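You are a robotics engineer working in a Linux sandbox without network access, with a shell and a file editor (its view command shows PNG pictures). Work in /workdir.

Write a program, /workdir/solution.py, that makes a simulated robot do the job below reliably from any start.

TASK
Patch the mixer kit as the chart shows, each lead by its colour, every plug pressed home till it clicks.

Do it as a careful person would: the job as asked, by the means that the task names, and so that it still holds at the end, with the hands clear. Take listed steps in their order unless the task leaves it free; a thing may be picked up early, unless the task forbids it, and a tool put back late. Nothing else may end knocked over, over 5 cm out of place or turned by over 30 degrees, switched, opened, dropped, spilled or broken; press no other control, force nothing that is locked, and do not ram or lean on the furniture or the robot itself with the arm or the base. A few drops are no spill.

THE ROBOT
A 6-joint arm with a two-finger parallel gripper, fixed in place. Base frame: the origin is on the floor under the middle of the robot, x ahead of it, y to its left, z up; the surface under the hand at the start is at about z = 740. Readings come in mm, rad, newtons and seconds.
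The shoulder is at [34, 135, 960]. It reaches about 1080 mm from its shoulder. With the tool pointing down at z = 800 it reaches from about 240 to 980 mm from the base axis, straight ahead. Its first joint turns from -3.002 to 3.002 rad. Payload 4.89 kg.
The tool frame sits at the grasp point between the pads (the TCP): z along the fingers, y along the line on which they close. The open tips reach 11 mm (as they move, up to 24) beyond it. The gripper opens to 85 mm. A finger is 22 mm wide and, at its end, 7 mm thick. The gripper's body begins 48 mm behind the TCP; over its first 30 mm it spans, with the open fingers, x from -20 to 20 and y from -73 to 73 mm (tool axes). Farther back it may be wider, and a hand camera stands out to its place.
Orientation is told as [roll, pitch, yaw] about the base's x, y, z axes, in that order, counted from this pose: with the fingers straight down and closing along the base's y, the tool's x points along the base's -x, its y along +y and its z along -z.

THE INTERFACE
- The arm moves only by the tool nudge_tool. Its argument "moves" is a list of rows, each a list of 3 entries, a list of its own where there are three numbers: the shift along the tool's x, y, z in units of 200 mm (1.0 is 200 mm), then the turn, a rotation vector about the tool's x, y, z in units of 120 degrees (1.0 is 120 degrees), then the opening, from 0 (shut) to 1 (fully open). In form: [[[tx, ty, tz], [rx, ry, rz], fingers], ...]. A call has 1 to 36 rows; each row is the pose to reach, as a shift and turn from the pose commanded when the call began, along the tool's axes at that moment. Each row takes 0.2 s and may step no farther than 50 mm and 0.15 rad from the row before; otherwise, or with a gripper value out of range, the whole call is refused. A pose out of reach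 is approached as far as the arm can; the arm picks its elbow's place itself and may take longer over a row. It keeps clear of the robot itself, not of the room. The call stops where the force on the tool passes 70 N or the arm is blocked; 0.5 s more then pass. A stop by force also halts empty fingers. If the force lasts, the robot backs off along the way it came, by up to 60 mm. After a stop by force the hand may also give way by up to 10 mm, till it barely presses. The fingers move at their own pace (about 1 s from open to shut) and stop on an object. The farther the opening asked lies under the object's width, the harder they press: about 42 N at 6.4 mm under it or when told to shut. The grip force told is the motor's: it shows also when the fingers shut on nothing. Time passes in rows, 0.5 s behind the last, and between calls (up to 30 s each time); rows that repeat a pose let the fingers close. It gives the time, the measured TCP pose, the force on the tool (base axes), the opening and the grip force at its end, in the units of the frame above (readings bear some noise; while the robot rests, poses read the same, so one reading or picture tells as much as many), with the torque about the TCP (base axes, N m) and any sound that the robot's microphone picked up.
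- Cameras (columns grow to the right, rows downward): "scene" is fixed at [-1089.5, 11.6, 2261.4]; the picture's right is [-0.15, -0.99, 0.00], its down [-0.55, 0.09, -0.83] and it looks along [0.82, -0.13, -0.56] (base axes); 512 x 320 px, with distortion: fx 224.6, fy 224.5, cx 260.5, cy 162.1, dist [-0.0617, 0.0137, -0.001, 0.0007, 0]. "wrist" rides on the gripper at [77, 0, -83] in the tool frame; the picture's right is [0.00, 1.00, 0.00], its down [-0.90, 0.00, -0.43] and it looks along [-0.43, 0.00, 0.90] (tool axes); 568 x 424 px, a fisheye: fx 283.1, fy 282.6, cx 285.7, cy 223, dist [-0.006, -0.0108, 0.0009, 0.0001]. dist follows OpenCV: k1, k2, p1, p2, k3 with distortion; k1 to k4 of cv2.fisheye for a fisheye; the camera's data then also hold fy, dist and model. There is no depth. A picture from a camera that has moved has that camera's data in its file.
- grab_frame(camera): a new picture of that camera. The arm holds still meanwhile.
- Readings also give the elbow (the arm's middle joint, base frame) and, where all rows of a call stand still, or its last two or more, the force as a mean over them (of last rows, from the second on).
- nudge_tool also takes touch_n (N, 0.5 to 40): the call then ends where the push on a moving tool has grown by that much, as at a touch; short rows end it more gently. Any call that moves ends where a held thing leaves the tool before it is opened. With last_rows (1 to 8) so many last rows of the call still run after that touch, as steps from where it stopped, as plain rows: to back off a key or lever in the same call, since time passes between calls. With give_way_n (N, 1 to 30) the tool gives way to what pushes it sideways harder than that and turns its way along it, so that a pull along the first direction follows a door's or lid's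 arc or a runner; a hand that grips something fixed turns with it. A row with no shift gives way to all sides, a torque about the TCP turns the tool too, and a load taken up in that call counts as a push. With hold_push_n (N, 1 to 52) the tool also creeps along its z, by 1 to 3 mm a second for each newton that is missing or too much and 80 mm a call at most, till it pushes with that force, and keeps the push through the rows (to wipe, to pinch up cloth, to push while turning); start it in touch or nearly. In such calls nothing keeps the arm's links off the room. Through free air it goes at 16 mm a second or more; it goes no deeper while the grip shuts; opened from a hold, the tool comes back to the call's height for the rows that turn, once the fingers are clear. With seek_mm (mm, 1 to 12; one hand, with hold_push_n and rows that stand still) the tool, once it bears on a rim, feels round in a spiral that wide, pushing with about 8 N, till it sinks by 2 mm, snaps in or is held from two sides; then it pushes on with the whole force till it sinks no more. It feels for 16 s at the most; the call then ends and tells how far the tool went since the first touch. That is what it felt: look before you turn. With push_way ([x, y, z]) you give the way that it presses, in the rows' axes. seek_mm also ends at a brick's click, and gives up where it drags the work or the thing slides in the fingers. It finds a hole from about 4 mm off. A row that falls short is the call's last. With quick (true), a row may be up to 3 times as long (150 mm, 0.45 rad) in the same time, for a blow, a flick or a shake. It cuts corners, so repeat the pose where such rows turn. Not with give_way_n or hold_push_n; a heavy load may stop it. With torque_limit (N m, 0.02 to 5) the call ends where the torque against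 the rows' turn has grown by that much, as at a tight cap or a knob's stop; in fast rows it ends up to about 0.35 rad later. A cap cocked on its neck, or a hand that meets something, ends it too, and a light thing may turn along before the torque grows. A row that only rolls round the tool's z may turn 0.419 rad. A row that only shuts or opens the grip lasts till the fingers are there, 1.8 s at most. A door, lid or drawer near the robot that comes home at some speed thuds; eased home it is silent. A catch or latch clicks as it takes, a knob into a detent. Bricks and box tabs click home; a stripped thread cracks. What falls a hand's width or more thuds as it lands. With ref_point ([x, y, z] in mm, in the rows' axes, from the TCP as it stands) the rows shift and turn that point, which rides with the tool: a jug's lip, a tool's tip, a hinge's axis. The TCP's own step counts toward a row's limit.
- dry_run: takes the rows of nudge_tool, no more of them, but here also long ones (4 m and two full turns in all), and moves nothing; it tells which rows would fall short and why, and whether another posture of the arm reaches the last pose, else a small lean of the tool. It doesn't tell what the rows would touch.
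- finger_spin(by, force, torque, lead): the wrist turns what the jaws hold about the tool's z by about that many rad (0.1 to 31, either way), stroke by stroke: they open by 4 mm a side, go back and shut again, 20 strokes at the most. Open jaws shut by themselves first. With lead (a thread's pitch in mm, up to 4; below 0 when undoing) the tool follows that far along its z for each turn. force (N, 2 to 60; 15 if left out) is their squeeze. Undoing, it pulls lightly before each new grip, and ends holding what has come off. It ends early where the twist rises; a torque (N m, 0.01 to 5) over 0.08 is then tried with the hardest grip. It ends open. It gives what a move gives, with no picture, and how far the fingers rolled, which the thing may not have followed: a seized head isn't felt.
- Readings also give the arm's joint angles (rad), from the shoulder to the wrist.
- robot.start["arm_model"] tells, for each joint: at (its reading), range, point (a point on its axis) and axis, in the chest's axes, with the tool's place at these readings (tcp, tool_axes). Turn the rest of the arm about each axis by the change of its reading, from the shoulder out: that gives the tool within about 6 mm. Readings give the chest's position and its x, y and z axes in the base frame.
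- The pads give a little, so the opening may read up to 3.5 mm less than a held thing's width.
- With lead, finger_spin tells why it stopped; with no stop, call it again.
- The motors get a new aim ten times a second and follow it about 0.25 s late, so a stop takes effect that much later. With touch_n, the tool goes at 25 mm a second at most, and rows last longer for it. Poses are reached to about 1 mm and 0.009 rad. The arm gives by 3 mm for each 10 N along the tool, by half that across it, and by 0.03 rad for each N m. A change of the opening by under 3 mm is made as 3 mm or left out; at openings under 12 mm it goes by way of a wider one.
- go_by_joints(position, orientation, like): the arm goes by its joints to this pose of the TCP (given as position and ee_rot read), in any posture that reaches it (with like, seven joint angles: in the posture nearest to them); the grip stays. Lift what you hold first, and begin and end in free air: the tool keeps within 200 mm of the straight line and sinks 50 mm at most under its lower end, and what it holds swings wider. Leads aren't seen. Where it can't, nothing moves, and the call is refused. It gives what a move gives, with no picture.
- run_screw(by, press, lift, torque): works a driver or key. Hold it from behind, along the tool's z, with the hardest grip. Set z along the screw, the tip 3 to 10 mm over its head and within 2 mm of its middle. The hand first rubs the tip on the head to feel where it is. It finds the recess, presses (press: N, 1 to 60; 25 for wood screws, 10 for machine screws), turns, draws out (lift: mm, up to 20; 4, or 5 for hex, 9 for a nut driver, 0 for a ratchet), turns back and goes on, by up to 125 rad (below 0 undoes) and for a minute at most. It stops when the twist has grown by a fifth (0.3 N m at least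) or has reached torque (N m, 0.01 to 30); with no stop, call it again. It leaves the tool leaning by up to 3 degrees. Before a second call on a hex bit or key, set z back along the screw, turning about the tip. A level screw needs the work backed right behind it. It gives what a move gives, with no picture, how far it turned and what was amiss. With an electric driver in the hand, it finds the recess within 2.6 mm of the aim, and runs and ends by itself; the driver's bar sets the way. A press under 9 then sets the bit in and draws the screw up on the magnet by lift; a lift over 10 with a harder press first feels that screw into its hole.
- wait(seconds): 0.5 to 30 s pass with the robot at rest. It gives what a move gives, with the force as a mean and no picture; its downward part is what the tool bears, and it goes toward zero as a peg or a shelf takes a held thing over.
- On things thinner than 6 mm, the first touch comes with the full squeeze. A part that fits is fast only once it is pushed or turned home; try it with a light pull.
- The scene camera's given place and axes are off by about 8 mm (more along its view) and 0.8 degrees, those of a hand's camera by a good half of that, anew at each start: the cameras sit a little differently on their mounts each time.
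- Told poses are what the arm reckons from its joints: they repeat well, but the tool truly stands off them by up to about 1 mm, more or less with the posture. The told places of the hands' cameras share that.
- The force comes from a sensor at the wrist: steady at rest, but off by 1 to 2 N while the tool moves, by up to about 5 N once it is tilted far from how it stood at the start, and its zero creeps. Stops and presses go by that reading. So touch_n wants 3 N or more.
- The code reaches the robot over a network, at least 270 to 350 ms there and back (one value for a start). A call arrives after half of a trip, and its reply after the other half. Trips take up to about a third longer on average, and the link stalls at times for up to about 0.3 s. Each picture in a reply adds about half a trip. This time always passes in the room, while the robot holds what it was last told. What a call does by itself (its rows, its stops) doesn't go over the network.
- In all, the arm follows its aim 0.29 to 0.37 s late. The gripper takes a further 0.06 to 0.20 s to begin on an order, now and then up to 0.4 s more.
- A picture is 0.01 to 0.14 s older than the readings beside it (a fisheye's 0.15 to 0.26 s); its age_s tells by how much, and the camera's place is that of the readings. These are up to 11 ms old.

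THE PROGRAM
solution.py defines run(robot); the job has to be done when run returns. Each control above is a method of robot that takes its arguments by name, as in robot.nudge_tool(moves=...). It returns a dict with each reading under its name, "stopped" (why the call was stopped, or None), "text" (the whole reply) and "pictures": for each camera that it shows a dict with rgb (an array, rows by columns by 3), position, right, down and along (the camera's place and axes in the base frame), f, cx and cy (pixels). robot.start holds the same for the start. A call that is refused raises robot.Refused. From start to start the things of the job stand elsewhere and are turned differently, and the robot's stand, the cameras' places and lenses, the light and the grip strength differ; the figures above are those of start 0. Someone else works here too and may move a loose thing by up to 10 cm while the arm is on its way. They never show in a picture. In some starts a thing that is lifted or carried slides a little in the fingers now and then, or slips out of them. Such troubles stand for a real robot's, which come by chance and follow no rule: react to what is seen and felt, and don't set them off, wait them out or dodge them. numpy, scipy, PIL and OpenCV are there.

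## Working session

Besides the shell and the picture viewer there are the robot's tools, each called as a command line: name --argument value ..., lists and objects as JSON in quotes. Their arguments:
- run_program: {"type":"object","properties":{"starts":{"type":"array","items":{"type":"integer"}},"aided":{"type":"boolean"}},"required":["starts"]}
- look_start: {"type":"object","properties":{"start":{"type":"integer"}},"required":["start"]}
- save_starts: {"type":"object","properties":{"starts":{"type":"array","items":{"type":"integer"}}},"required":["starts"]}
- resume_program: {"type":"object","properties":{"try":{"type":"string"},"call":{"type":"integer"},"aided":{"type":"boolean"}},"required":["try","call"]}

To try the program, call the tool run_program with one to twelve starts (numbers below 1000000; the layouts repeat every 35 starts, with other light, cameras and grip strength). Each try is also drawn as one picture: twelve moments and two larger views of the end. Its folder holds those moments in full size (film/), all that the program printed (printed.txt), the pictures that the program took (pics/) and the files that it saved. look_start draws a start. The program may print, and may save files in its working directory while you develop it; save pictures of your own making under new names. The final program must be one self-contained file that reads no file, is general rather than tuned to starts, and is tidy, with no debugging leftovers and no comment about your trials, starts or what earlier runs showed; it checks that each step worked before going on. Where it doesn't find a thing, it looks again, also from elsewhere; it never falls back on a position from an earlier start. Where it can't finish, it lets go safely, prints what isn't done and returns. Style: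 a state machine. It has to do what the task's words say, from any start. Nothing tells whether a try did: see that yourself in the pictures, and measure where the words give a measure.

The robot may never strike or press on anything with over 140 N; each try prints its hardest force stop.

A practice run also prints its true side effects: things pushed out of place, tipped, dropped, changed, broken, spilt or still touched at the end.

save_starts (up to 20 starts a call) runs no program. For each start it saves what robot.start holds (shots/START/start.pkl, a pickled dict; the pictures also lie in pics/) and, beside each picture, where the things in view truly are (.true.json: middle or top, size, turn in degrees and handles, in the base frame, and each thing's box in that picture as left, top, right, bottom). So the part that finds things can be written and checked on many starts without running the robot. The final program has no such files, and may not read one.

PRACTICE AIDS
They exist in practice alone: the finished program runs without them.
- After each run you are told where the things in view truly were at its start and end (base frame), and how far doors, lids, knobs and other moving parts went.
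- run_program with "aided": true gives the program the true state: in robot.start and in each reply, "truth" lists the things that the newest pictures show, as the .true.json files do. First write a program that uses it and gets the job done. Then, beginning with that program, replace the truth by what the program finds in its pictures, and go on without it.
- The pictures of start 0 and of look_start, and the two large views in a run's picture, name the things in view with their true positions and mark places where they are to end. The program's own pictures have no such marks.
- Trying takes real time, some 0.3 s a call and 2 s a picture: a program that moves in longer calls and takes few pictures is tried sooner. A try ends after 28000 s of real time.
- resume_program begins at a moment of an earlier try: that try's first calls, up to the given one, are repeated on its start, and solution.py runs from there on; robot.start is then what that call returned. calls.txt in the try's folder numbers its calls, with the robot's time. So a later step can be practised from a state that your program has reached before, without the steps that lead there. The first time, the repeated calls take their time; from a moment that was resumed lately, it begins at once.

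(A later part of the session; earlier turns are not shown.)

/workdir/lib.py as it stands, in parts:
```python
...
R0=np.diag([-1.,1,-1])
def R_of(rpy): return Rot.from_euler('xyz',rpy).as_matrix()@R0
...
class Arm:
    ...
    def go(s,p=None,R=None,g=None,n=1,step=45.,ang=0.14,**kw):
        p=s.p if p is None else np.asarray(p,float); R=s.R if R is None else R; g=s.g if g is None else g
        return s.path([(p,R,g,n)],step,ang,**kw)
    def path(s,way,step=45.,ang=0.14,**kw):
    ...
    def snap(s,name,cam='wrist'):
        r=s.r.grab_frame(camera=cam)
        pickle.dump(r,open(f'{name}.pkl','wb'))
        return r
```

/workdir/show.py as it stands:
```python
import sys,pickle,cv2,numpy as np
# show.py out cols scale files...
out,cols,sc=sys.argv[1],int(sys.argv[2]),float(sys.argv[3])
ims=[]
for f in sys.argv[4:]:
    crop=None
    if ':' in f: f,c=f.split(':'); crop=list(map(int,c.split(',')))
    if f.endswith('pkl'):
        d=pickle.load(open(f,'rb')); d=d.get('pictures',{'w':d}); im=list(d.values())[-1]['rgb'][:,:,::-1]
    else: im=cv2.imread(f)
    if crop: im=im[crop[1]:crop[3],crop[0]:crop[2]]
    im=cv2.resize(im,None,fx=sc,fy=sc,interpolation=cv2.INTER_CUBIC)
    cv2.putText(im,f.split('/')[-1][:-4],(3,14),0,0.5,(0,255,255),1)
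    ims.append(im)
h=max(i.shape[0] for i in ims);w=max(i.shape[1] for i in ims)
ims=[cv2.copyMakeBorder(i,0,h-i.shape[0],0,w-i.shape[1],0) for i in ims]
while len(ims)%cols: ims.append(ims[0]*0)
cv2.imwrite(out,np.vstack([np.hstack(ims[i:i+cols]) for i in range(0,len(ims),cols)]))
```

View /workdir/v/a.png

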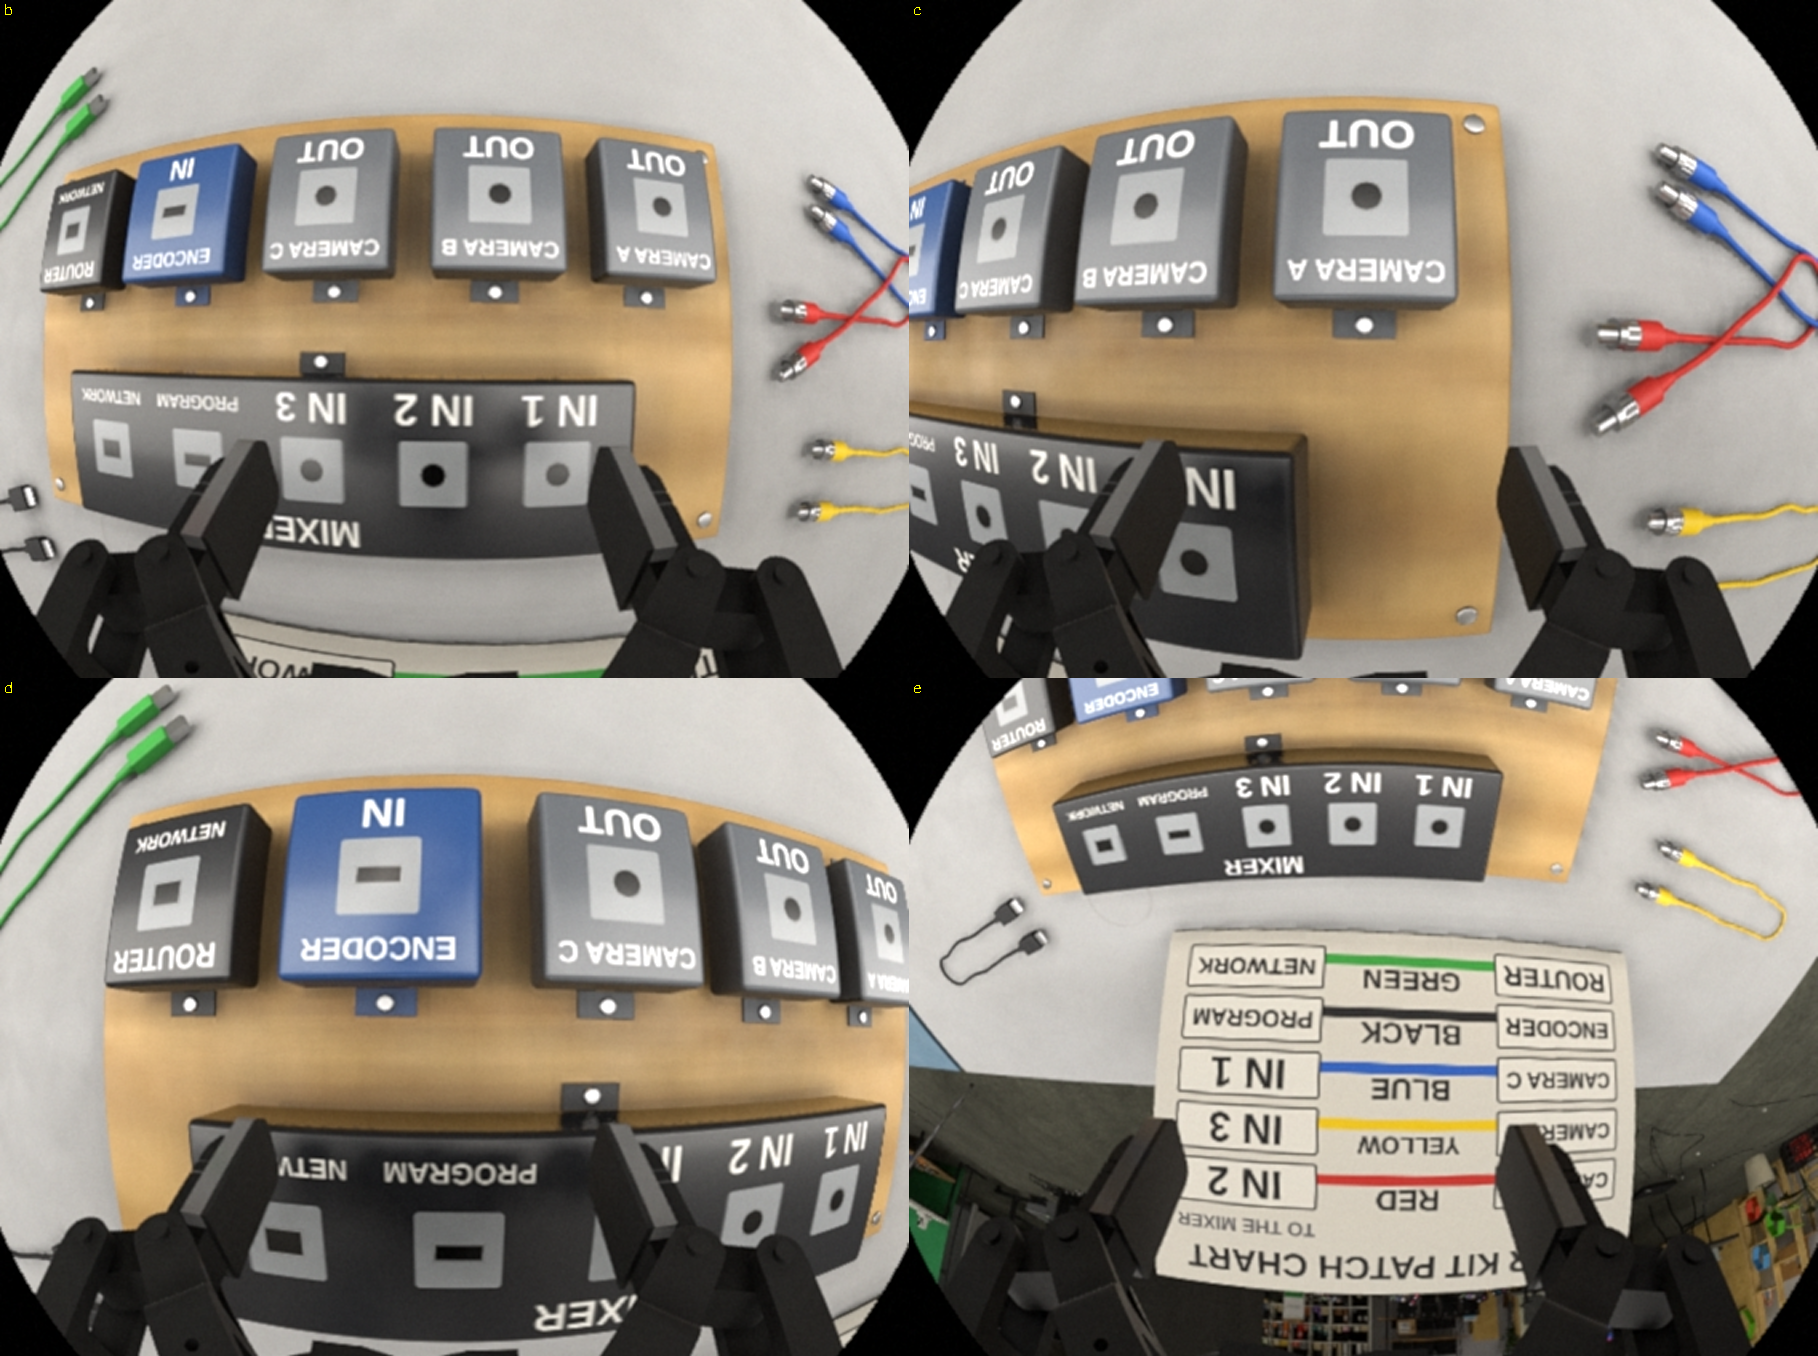

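View /workdir/v/b.png

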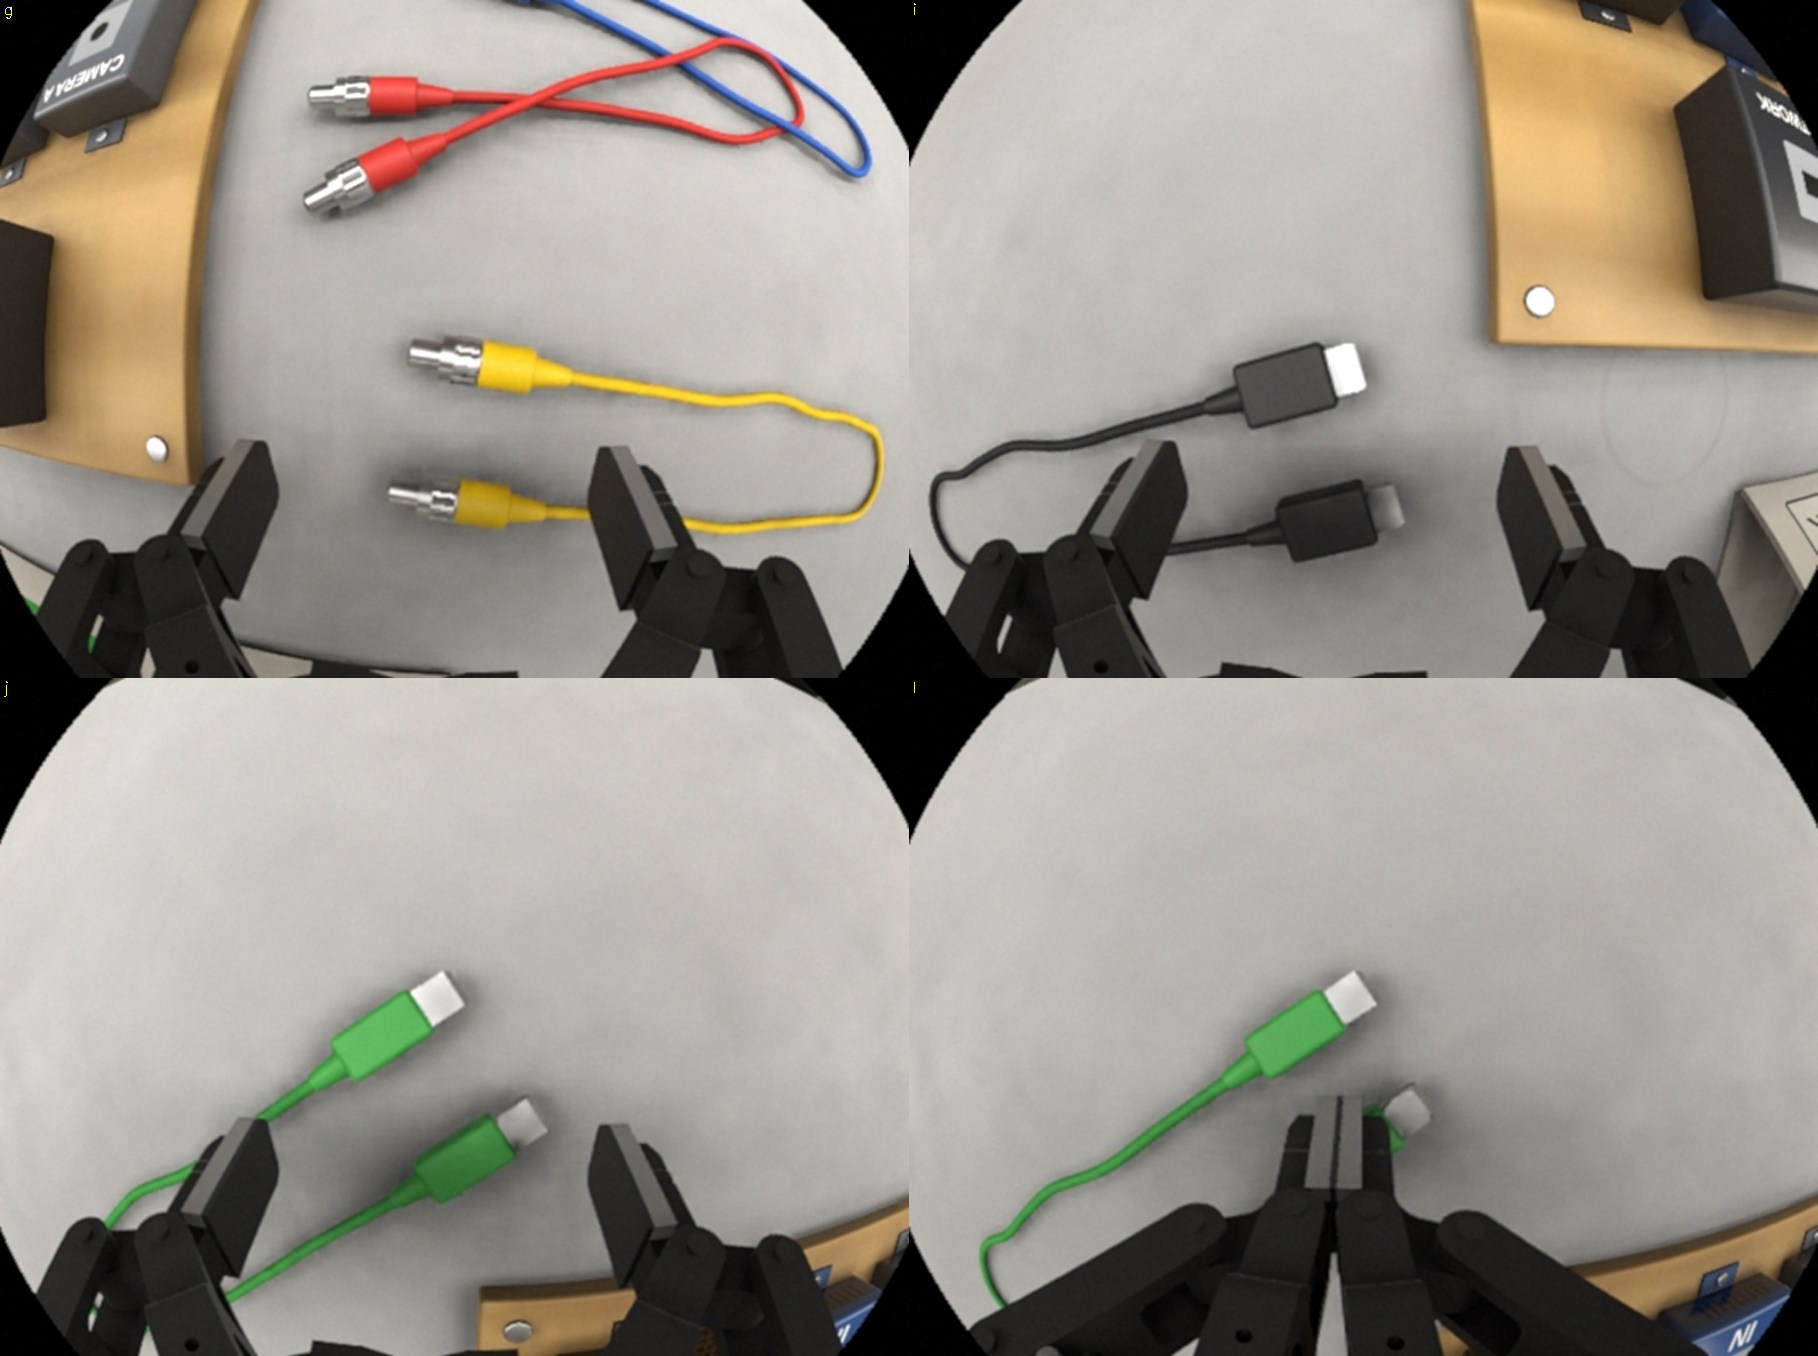

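```bash
cd /workdir; cat >> lib.py <<'E'

class Cam:
    def __init__(s,pic,corr=None):
        s.rgb=pic['rgb']; s.p=np.array(pic['position'],float)
        R=np.c_[pic['right'],pic['down'],pic['along']]; u,_,vt=np.linalg.svd(R); s.R=u@vt
        s.p0,s.R0=s.p.copy(),s.R.copy()
        s.f=np.array([pic['f'],pic['fy']]); s.c=np.array([pic['cx'],pic['cy']]); s.k=np.array(pic['dist'])
        if corr is not None: s.correct(corr)
    def correct(s,x):
        s.p=s.p0+s.R0@x[:3]; s.R=s.R0@Rot.from_rotvec(x[3:6]).as_matrix(); return s
    def proj(s,P):
        q=(np.asarray(P,float)-s.p)@s.R
        r=np.hypot(q[...,0],q[...,1])+1e-9; t=np.arctan2(r,q[...,2]); t2=t*t
        td=t*(1+t2*(s.k[0]+t2*(s.k[1]+t2*(s.k[2]+t2*s.k[3]))))
        return q[...,:2]*(td/r)[...,None]*s.f+s.c
    def ray(s,uv):
        m=(np.asarray(uv,float)-s.c)/s.f; td=np.linalg.norm(m,axis=-1)+1e-12; t=td.copy()
        for _ in range(8):
            t2=t*t; t=td/(1+t2*(s.k[0]+t2*(s.k[1]+t2*(s.k[2]+t2*s.k[3]))))
        q=np.concatenate([m*(np.sin(t)/td)[...,None],np.cos(t)[...,None]],-1)
        return q@s.R.T
    def onz(s,uv,z):
        d=s.ray(uv); return s.p+d*((z-s.p[2])/d[...,2])[...,None]
    def rect(s,o,ex,ey,w,h,res):
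        u,v=np.meshgrid(np.arange(int(w/res))*res,np.arange(int(h/res))*res)
        P=np.asarray(o,float)+u[...,None]*np.asarray(ex,float)+v[...,None]*np.asarray(ey,float)
        m=s.proj(P).astype(np.float32)
        return cv2.remap(s.rgb,m[...,0],m[...,1],cv2.INTER_CUBIC)
def load(f):
    d=pickle.load(open(f,'rb')); return d['pictures']['wrist']
E
cat > t1.py <<'E'
from lib import *
from scipy.optimize import least_squares
R='runs/004_start31/'
C={n:Cam(load(R+n+'.pkl')) for n in 'abcde'}
off={'b':(0,0),'c':(909,0),'d':(0,678),'e':(909,678)}
obs={'b':{'A':(661,206),'B':(499,193),'C':(325,195),'E':(174,211),'R':(72,230),'1':(557,474),'2':(433,475),'3':(311,470),'N':(112,448)},
'c':{'A':(1366,196),'B':(1145,205),'C':(998,228),'1':(1194,562),'3':(983,517)},
'd':{'R':(167,892),'E':(378,874),'C':(626,883),'B':(792,909),'A':(889,933),'N':(284,1242),'P':(459,1252),'2':(752,1221),'1':(836,1199)},
'e':{'N':(1103,845),'P':(1179,833),'3':(1267,827),'2':(1352,824),'1':(1439,826)}}
names=list('ABCER123PN')
O=[(n,names.index(k),(np.array(v)-off[n]+0.5)/1.6-0.5) for n in obs for k,v in obs[n].items()]
P0=np.zeros((10,3))
for n,i,uv in O: P0[i]=C[n].onz(uv,785)
def f(x):
    for c in C.values(): c.correct(x[:6])
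    P=x[6:].reshape(-1,3)
    return np.concatenate([C[n].proj(P[i])-uv for n,i,uv in O]+[x[:3]/8,x[3:6]/0.02])
r=least_squares(f,np.r_[np.zeros(6),P0.ravel()])
np.set_printoptions(precision=3,suppress=True)
print(r.x[:6],np.std(r.fun));
for n,p in zip(names,r.x[6:].reshape(-1,3)): print(n,p)
f(r.x)
z=np.median(r.x[8::3])
ims=[C[n].rect((800,260,z),(0,-1,0),(-1,0,0),560,330,0.5) for n in 'ab']
cv2.imwrite('v/a.png',np.vstack(ims)[:,:,::-1])
E
python3 t1.py
```

```text
[ 0.012 -0.906  4.287 -0.004  0.011 -0.009] 0.25187381899498845
A [544.771  99.606 779.407]
B [544.668  19.297 779.792]
C [544.553 -60.805 779.779]
E [ 544.513 -146.834  779.337]
R [ 544.418 -232.32   780.119]
1 [667.837  43.416 792.363]
2 [667.617  -8.637 792.749]
3 [667.825 -60.404 793.195]
P [ 667.871 -118.451  791.922]
N [ 667.744 -176.398  792.893]
```

View /workdir/v/a.png

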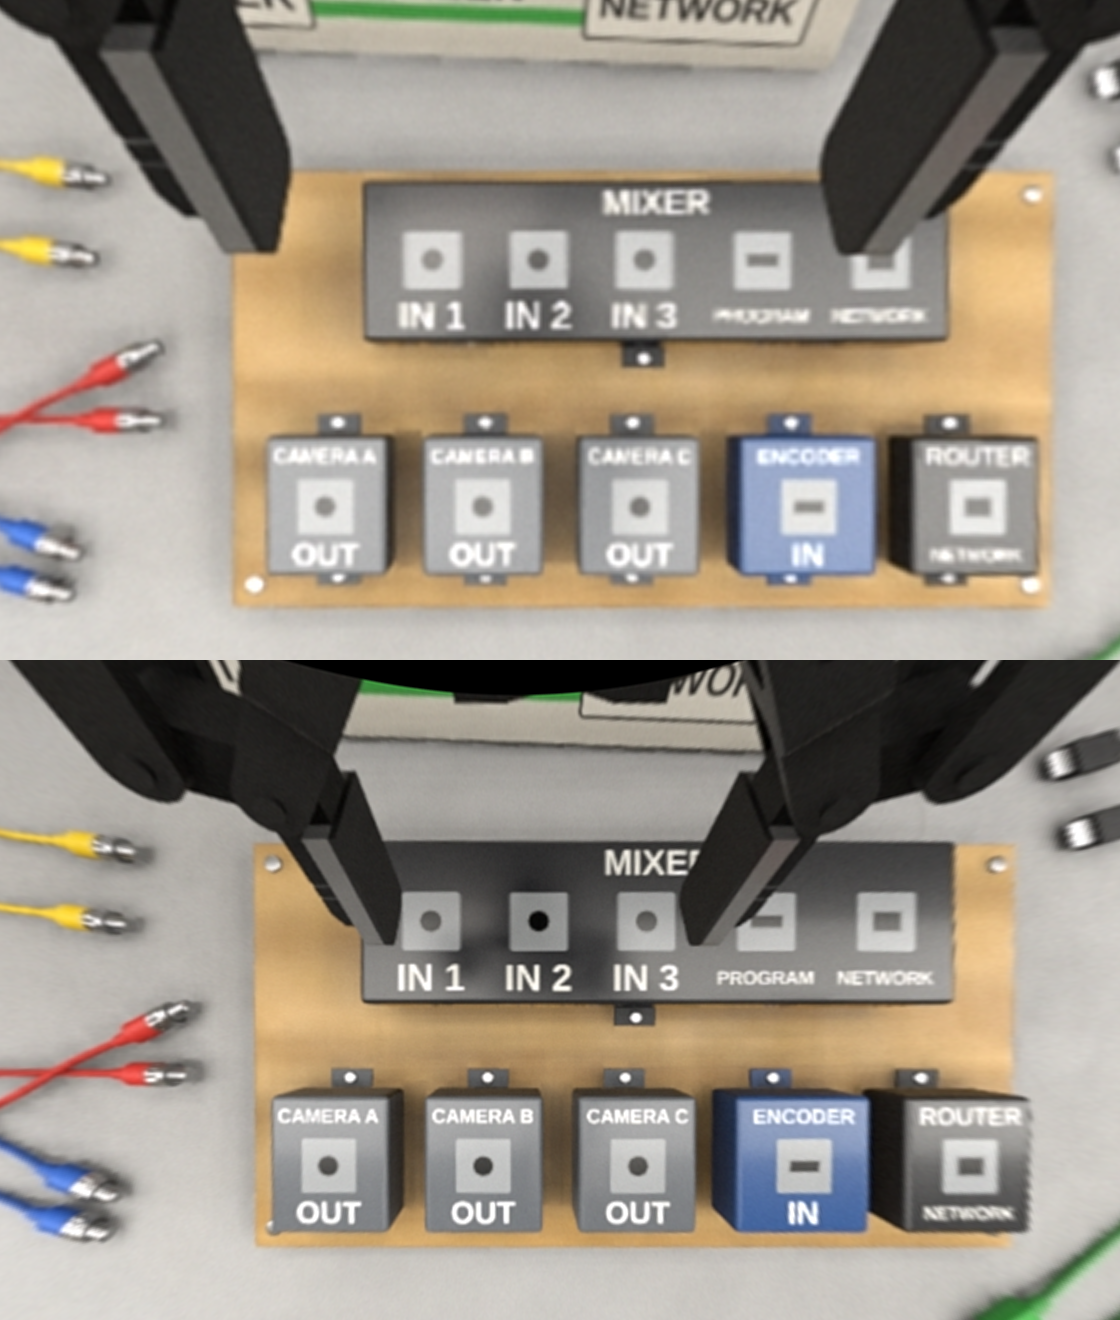

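```bash
cd /workdir; cat > t2.py <<'E'
from lib import *
R='runs/004_start31/'
x=np.array([0.012,-0.906,4.287,-0.004,0.011,-0.009])
ims=[]
for n,c,yaw,z in [('g',(681,266),172,747),('i',(738,-349),16,752),('j',(400,-315),34,753),('i',(738,-349),16,748),('j',(400,-315),34,750)]:
    C=Cam(load(R+n+'.pkl'),x)
    a=np.radians(yaw+90); d=np.array([np.cos(a),np.sin(a),0]); e=np.cross(d,Z)
    im=C.rect(np.r_[c,z]-40*d-15*e,d,e,80,30,0.1)
    for k in range(0,800,50): cv2.line(im,(k,0),(k,12 if k%100 else 25),(255,0,255),1)
    for k in range(0,300,50): cv2.line(im,(0,k),(12,k),(255,0,255),1)
    ims.append(im)
ims.append(ims[0]*0)
cv2.imwrite('v/a.png',np.hstack([np.vstack(ims[:3]),np.vstack(ims[3:])])[:,:,::-1])
E
python3 t2.py
```

```text
(no output)
```

View /workdir/v/a.png

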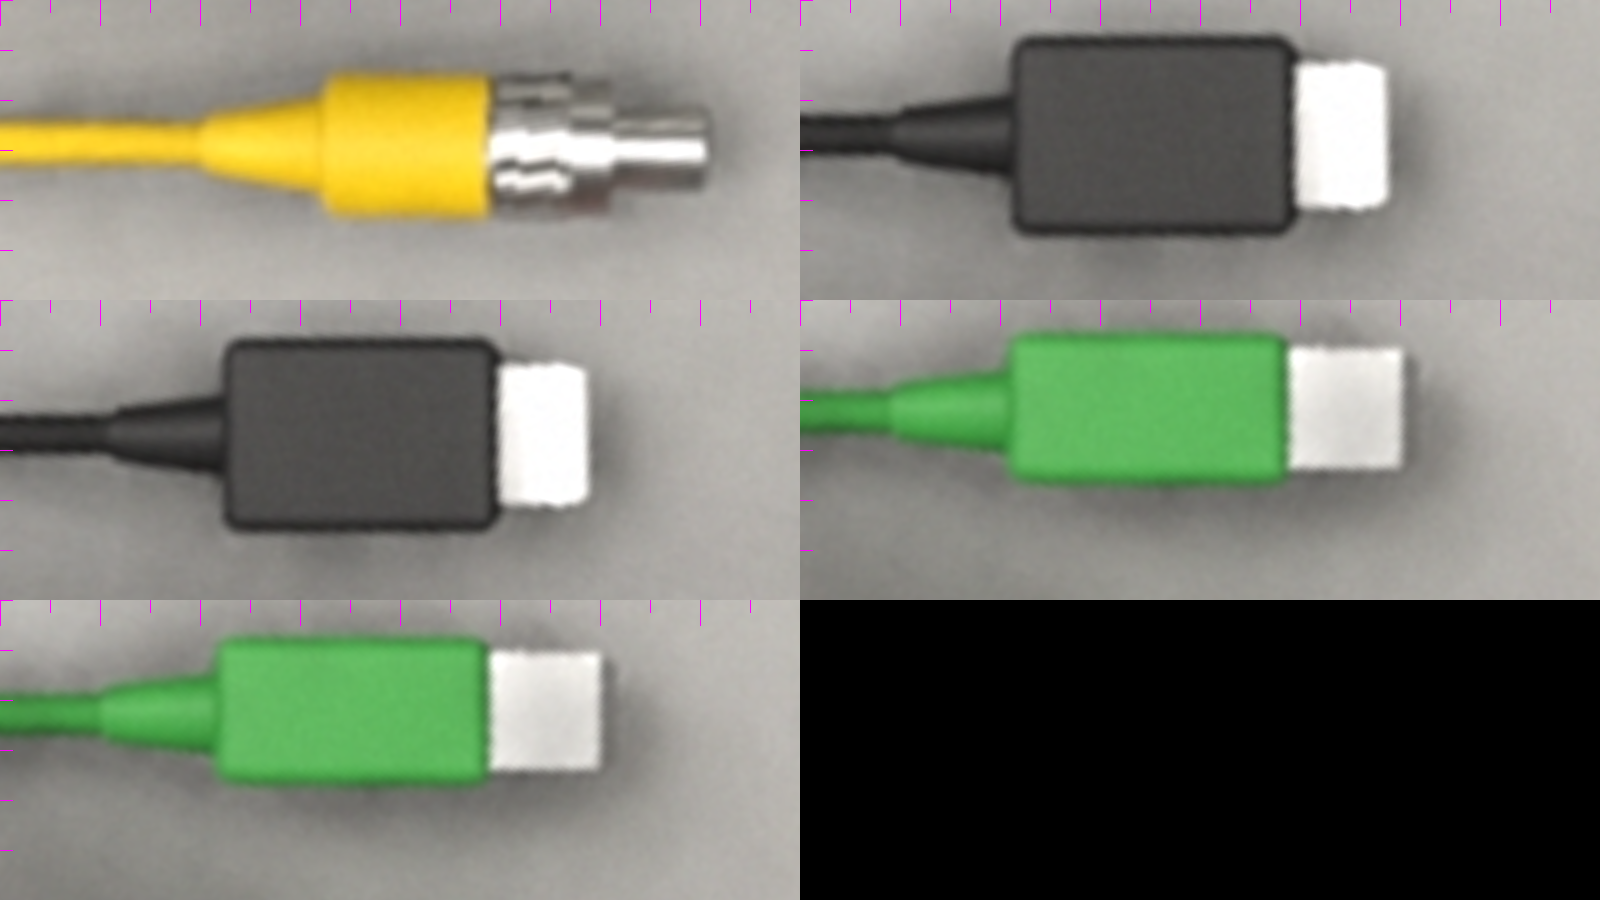

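```bash
cd /workdir
cat > solution.py <<'E'
import sys,os,time
sys.path.insert(0,'/workdir')
from lib import *
def brief(r): return ' | '.join(l for l in r['text'].split('\n') if not l.startswith(('chest','elbow','joints allow')))
def toolR(d,n,a):
    z=math.sin(a)*d-math.cos(a)*n; x=math.cos(a)*d+math.sin(a)*n
    return np.c_[x,np.cross(z,x),z]
K=np.array([-11.,0,24])
def run(robot):
    a=Arm(robot)
    def plugs(r,name): return [t for t in r['truth'] if t['name']==name+' plug']
    def do(tag,c,yaw,nose,sock,err=(0,0)):
        A=np.radians(60)
        d=np.array([np.cos(np.radians(yaw+90)),np.sin(np.radians(yaw+90)),0])
        L=40+nose
        tip=np.array(c,float)+d*L/2
        R=toolR(d,Z,A)
        k=tip-d*(nose+16); k[2]=741
        p=k-R@K
        r=a.go(np.r_[a.p[:2],950]);
        r=a.go(np.r_[p[:2],930],R,32); print('above',brief(r))
        r=a.go(p+[0,0,40]); a.snap(tag+'0')
        r=a.go(p+[0,0,6]); 
        r=a.go(p+[0,0,-4],n=5,touch_n=4); print('touch',brief(r),p)
        r=a.go(np.r_[p[:2],r['position'][2]+1.5]); print('up',brief(r)); a.snap(tag+'1')
        r=a.go(g=0); print('grip',brief(r)); a.snap(tag+'2')
        tipT=a.R.T@(tip-a.p); print('tipT',tipT)
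        r=a.go(a.p+[0,0,120]); print('lift',brief(r)); a.snap(tag+'3')
        R2=toolR(-Z,np.array([-1.,0,0]),A)
        s=np.array(sock)+np.r_[err,0]
        r=a.go(s+[0,0,70]-R2@tipT,R2); print('over',brief(r)); a.snap(tag+'4')
        r=a.go(s+[0,0,4]-R2@tipT,R2); print('near',brief(r)); r=a.snap(tag+'5'); a.snap(tag+'5s','scene')
        r=a.go(s+[0,0,-14]-R2@tipT,R2,n=9,touch_n=5); print('touch',brief(r),a.p+a.R@tipT); a.snap(tag+'6')
        for i in range(6):
            r=a.go(a.p+[0,0,-2.5],n=2); print('push',brief(r),np.array(r['position'])+R_of(r['ee_rot'])@tipT)
            if abs(r['wrist_force'][2])>45: break
        a.snap(tag+'7')
        r=a.go(g=32); print('open',brief(r))
        r=a.go(a.p-a.R[:,2]*60); r=a.snap(tag+'8'); print(r.get('truth'))
        r=a.go(a.p+[0,0,100]); r=a.snap(tag+'9')
    do('y',(681,266,747),172,10,(667.8,-55.4,793))
E
```

```text
(no output)
```

run_program --starts '[31]' --aided true

```text
start 31: the program ran to its end; ended at 42 s after 31 calls; force stops 0; side effects: none; picture: runs/005_start31/film.png
truly, at the start (base frame, mm): red lead middle [573.0, 338.0, 746.0]; red plug middle [588.0, 229.0, 748.0], turned -1.0 degrees; red plug middle [618.0, 229.0, 747.0], turned 27.0 degrees; yellow lead middle [720.0, 379.0, 743.0]; yellow plug middle [681.0, 266.0, 747.0], turned 172.0 degrees; yellow plug middle [724.0, 260.0, 747.0], turned 171.0 degrees; blue lead middle [547.0, 387.0, 744.0]; blue plug middle [497.0, 279.0, 747.0], turned 164.0 degrees; blue plug middle [522.0, 274.0, 747.0], turned 159.0 degrees; black lead middle [792.0, -454.0, 743.0]; black plug middle [738.0, -349.0, 746.0], turned 16.0 degrees; black plug middle [781.0, -336.0, 746.0], turned 16.0 degrees; green lead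 middle [484.0, -401.0, 743.0]; green plug middle [400.0, -315.0, 746.0], turned 34.0 degrees; green plug middle [436.0, -290.0, 746.0], turned 34.0 degrees; patch chart middle [886.0, 42.0, 873.0], turned -92.0 degrees
truly, at the end (base frame, mm): red lead middle [573.0, 338.0, 746.0]; red plug middle [588.0, 229.0, 748.0], turned -1.0 degrees; red plug middle [618.0, 229.0, 747.0], turned 27.0 degrees; yellow lead middle [719.0, -122.0, 829.0]; yellow plug middle [668.0, -54.0, 811.0], turned 91.0 degrees; yellow plug middle [772.0, -26.0, 750.0], turned 107.0 degrees; blue lead middle [547.0, 387.0, 744.0]; blue plug middle [522.0, 274.0, 747.0], turned 159.0 degrees; black lead middle [792.0, -454.0, 743.0]; black plug middle [738.0, -349.0, 746.0], turned 16.0 degrees; black plug middle [781.0, -336.0, 746.0], turned 16.0 degrees; green lead middle [484.0, -401.0, 743.0]; patch chart middle [886.0, 42.0, 873.0], turned -92.0 degrees
2321  -54.62462768 786.71448548]
push time: 34.7 | position: [653.1, -55.0, 826.8] | ee_rot: [0.005, -0.537, 0.006] | wrist_force: [-4.0, 6.3, 22.1] | ft_torque: [0.1, -0.2, 0.05] | finger_gap: 14.4 | grasp_force: 29.7 | joint angles: [-0.408, 0.471, 0.0, 2.213, 3.182, 1.358, -0.361] [669.72580608 -54.79491518 785.76392429]
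open time: 37.6 | position: [653.1, -55.0, 826.8] | ee_rot: [0.007, -0.539, 0.005] | wrist_force: [-0.6, 1.2, 0.7] | mean force: [-0.66, 0.98, 0.61] | ft_torque: [-0.18, -0.02, -0.06] | finger_gap: 31.8 | grasp_force: 0.0 | joint angles: [-0.408, 0.469, 0.0, 2.217, 3.183, 1.356, -0.361]
[{'name': 'red lead', 'centre': [573.0, 338.0, 746.0], 'corners': [[608.0, 249.0, 747.0], [561.0, 417.0, 742.0], [533.0, 403.0, 744.0], [588.0, 251.0, 746.0]], 'top_z': 751.0}, {'name': 'red plug', 'centre': [588.0, 229.0, 748.0], 'size': [14.0, 14.0, 50.0], 'yaw': -1.0, 'tilt': 95, 'foot_top_z': [738.0, 758.0]}, {'name': 'red plug', 'centre': [618.0, 229.0, 747.0], 'size': [14.0, 14.0, 50.0], 'yaw': 27.0, 'tilt': 90, 'foot_top_z': [739.0, 755.0]}, {'name': 'yellow lead', 'centre': [719.0, -122.0, 829.0], 'corners': [[725.0, -198.0, 846.0], [762.0, -46.0, 754.0], [669.0, -55.0, 834.0], [724.0, -199.0, 840.0]], 'top_z': 881.0}, {'name': 'yellow plug', 'centre': [668.0, -54.0, 811.0], 'size': [14.0, 14.0, 50.0], 'yaw': 91.0, 'tilt': 1, 'foot_top_z': [786.0, 836.0]}, {'name': 'yellow plug', 'centre': [772.0, -26.0, 750.0], 'size': [14.0, 14.0, 50.0], 'yaw': 107.0, 'tilt': 79, 'foot_top_z': [737.0, 763.0]}, {'name': 'blue lead', 'centre': [547.0, 387.0, 744.0], 'corners': [[585.0, 455.0, 747.0], [555.0, 466.0, 743.0], [504.0, 302.0, 747.0], [530.0, 295.0, 747.0]], 'top_z': 748.0}, {'name': 'black lead', 'centre': [792.0, -454.0, 743.0], 'corners': [[832.0, -525.0, 742.0], [787.0, -358.0, 746.0], [745.0, -370.0, 746.0], [798.0, -534.0, 742.0]], 'top_z': 746.0}, {'name': 'black plug', 'centre': [738.0, -349.0, 746.0], 'size': [20.0, 12.0, 49.0], 'yaw': 16.0, 'tilt': 90, 'foot_top_z': [740.0, 752.0]}, {'name': 'black plug', 'centre': [781.0, -336.0, 746.0], 'size': [20.0, 12.0, 49.0], 'yaw': 16.0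, 'tilt': 90, 'foot_top_z': [740.0, 752.0]}, {'name': 'green lead', 'centre': [484.0, -401.0, 743.0], 'corners': [[543.0, -456.0, 742.0], [450.0, -310.0, 746.0], [413.0, -335.0, 746.0], [514.0, -475.0, 742.0]], 'top_z': 746.0}, {'name': 'patch chart', 'centre': [886.0, 42.0, 873.0], 'size': [420.0, 193.0, 265.0], 'yaw': -92.0, 'tilt': 0, 'foot_top_z': [740.0, 1005.0]}]
```

```bash
cd /workdir; R=runs/005_start31; cut -c1-400 $R/printed.txt | sed 's/| joint angles: \[[^]]*\]//' | head -16; python3 show.py v/a.png 3 1.1 $R/y{1,2,3,4,5,6,7,8,9}.pkl
```

```text
above time: 5.3 | position: [683.0, 282.5, 929.5] | ee_rot: [-0.005, 1.049, 1.424] | wrist_force: [-2.7, -0.2, -0.2] | ft_torque: [-0.07, -0.23, 0.35] | finger_gap: 32.6 | grasp_force: 0.1 
touch time: 10.7 | position: [683.4, 282.1, 761.5] | ee_rot: [-0.007, 1.049, 1.421] | wrist_force: [-2.8, 0.3, 0.9] | ft_torque: [-0.06, -0.23, 0.37] | finger_gap: 32.6 | grasp_force: 0.0  | stopped in row 5: the force on the tool changed by as much as was asked; the commanded pose now lies on the row's line, as far along as the tool 
up time: 11.9 | position: [683.3, 282.1, 762.5] | ee_rot: [-0.009, 1.047, 1.421] | wrist_force: [-2.0, 0.3, 0.4] | ft_torque: [-0.03, -0.2, 0.26] | finger_gap: 32.6 | grasp_force: 0.1 
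grip time: 14.4 | position: [683.3, 282.1, 762.4] | ee_rot: [-0.009, 1.047, 1.421] | wrist_force: [-2.2, -0.3, 0.4] | mean force: [-2.4, -0.12, 0.31] | ft_torque: [0.01, -0.22, 0.28] | finger_gap: 14.4 | grasp_force: 29.5 
tipT [ 6.70595976 -0.1135021  43.76569682]
lift time: 16.5 | position: [683.2, 281.4, 883.1] | ee_rot: [-0.007, 1.047, 1.421] | wrist_force: [-2.4, -0.2, 0.3] | ft_torque: [0.01, -0.19, 0.29] | finger_gap: 14.4 | grasp_force: 29.6 
over time: 21.0 | position: [653.2, -56.1, 904.4] | ee_rot: [0.004, -0.524, -0.002] | wrist_force: [-0.3, 1.7, 0.2] | ft_torque: [-0.23, 0.01, -0.09] | finger_gap: 14.4 | grasp_force: 29.6 
near time: 22.9 | position: [653.3, -55.6, 837.4] | ee_rot: [0.003, -0.522, 0.0] | wrist_force: [-0.5, 0.6, -0.1] | ft_torque: [-0.07, -0.04, 0.0] | finger_gap: 14.4 | grasp_force: 29.8 
touch time: 25.6 | position: [653.2, -54.7, 833.0] | ee_rot: [0.007, -0.523, -0.002] | wrist_force: [0.0, 2.8, -0.4] | ft_torque: [-0.07, -0.17, 0.0] | finger_gap: 14.4 | grasp_force: 29.9  | stopped in row 5: the force on the tool changed by as much as was asked; the commanded pose now lies on the row's line, as far along as the tool
push time: 27.6 | position: [653.3, -55.0, 831.9] | ee_rot: [0.009, -0.523, -0.002] | wrist_force: [-2.0, 4.3, 3.6] | ft_torque: [0.09, -0.08, 0.06] | finger_gap: 14.4 | grasp_force: 29.6  [669.35076499 -54.75171256 790.63584735]
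push time: 29.1 | position: [653.2, -54.7, 830.7] | ee_rot: [0.009, -0.525, 0.0] | wrist_force: [-2.8, 4.8, 6.7] | ft_torque: [0.14, -0.14, 0.07] | finger_gap: 14.4 | grasp_force: 30.2  [669.33273246 -54.41961155 789.46803033]
push time: 30.4 | position: [653.2, -54.9, 829.0] | ee_rot: [0.007, -0.527, 0.003] | wrist_force: [-2.6, 6.1, 8.3] | ft_torque: [0.05, -0.02, 0.03] | finger_gap: 14.4 | grasp_force: 30.2  [669.41475055 -54.65849667 787.7999692 ]
push time: 31.9 | position: [652.8, -54.9, 828.6] | ee_rot: [0.007, -0.531, 0.003] | wrist_force: [-3.5, 6.1, 12.9] | ft_torque: [0.06, -0.09, 0.03] | finger_gap: 14.4 | grasp_force: 29.3  [669.17941977 -54.65800266 787.46516024]
push time: 33.3 | position: [652.8, -54.9, 827.8] | ee_rot: [0.007, -0.534, 0.005] | wrist_force: [-4.0, 6.3, 17.6] | ft_torque: [0.06, -0.18, 0.02] | finger_gap: 14.4 | grasp_force: 30.3  [669.3022321  -54.62462768 786.71448548]
push time: 34.7 | position: [653.1, -55.0, 826.8] | ee_rot: [0.005, -0.537, 0.006] | wrist_force: [-4.0, 6.3, 22.1] | ft_torque: [0.1, -0.2, 0.05] | finger_gap: 14.4 | grasp_force: 29.7  [669.72580608 -54.79491518 785.76392429]
open time: 37.6 | position: [653.1, -55.0, 826.8] | ee_rot: [0.007, -0.539, 0.005] | wrist_force: [-0.6, 1.2, 0.7] | mean force: [-0.66, 0.98, 0.61] | ft_torque: [-0.18, -0.02, -0.06] | finger_gap: 31.8 | grasp_force: 0.0 
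```

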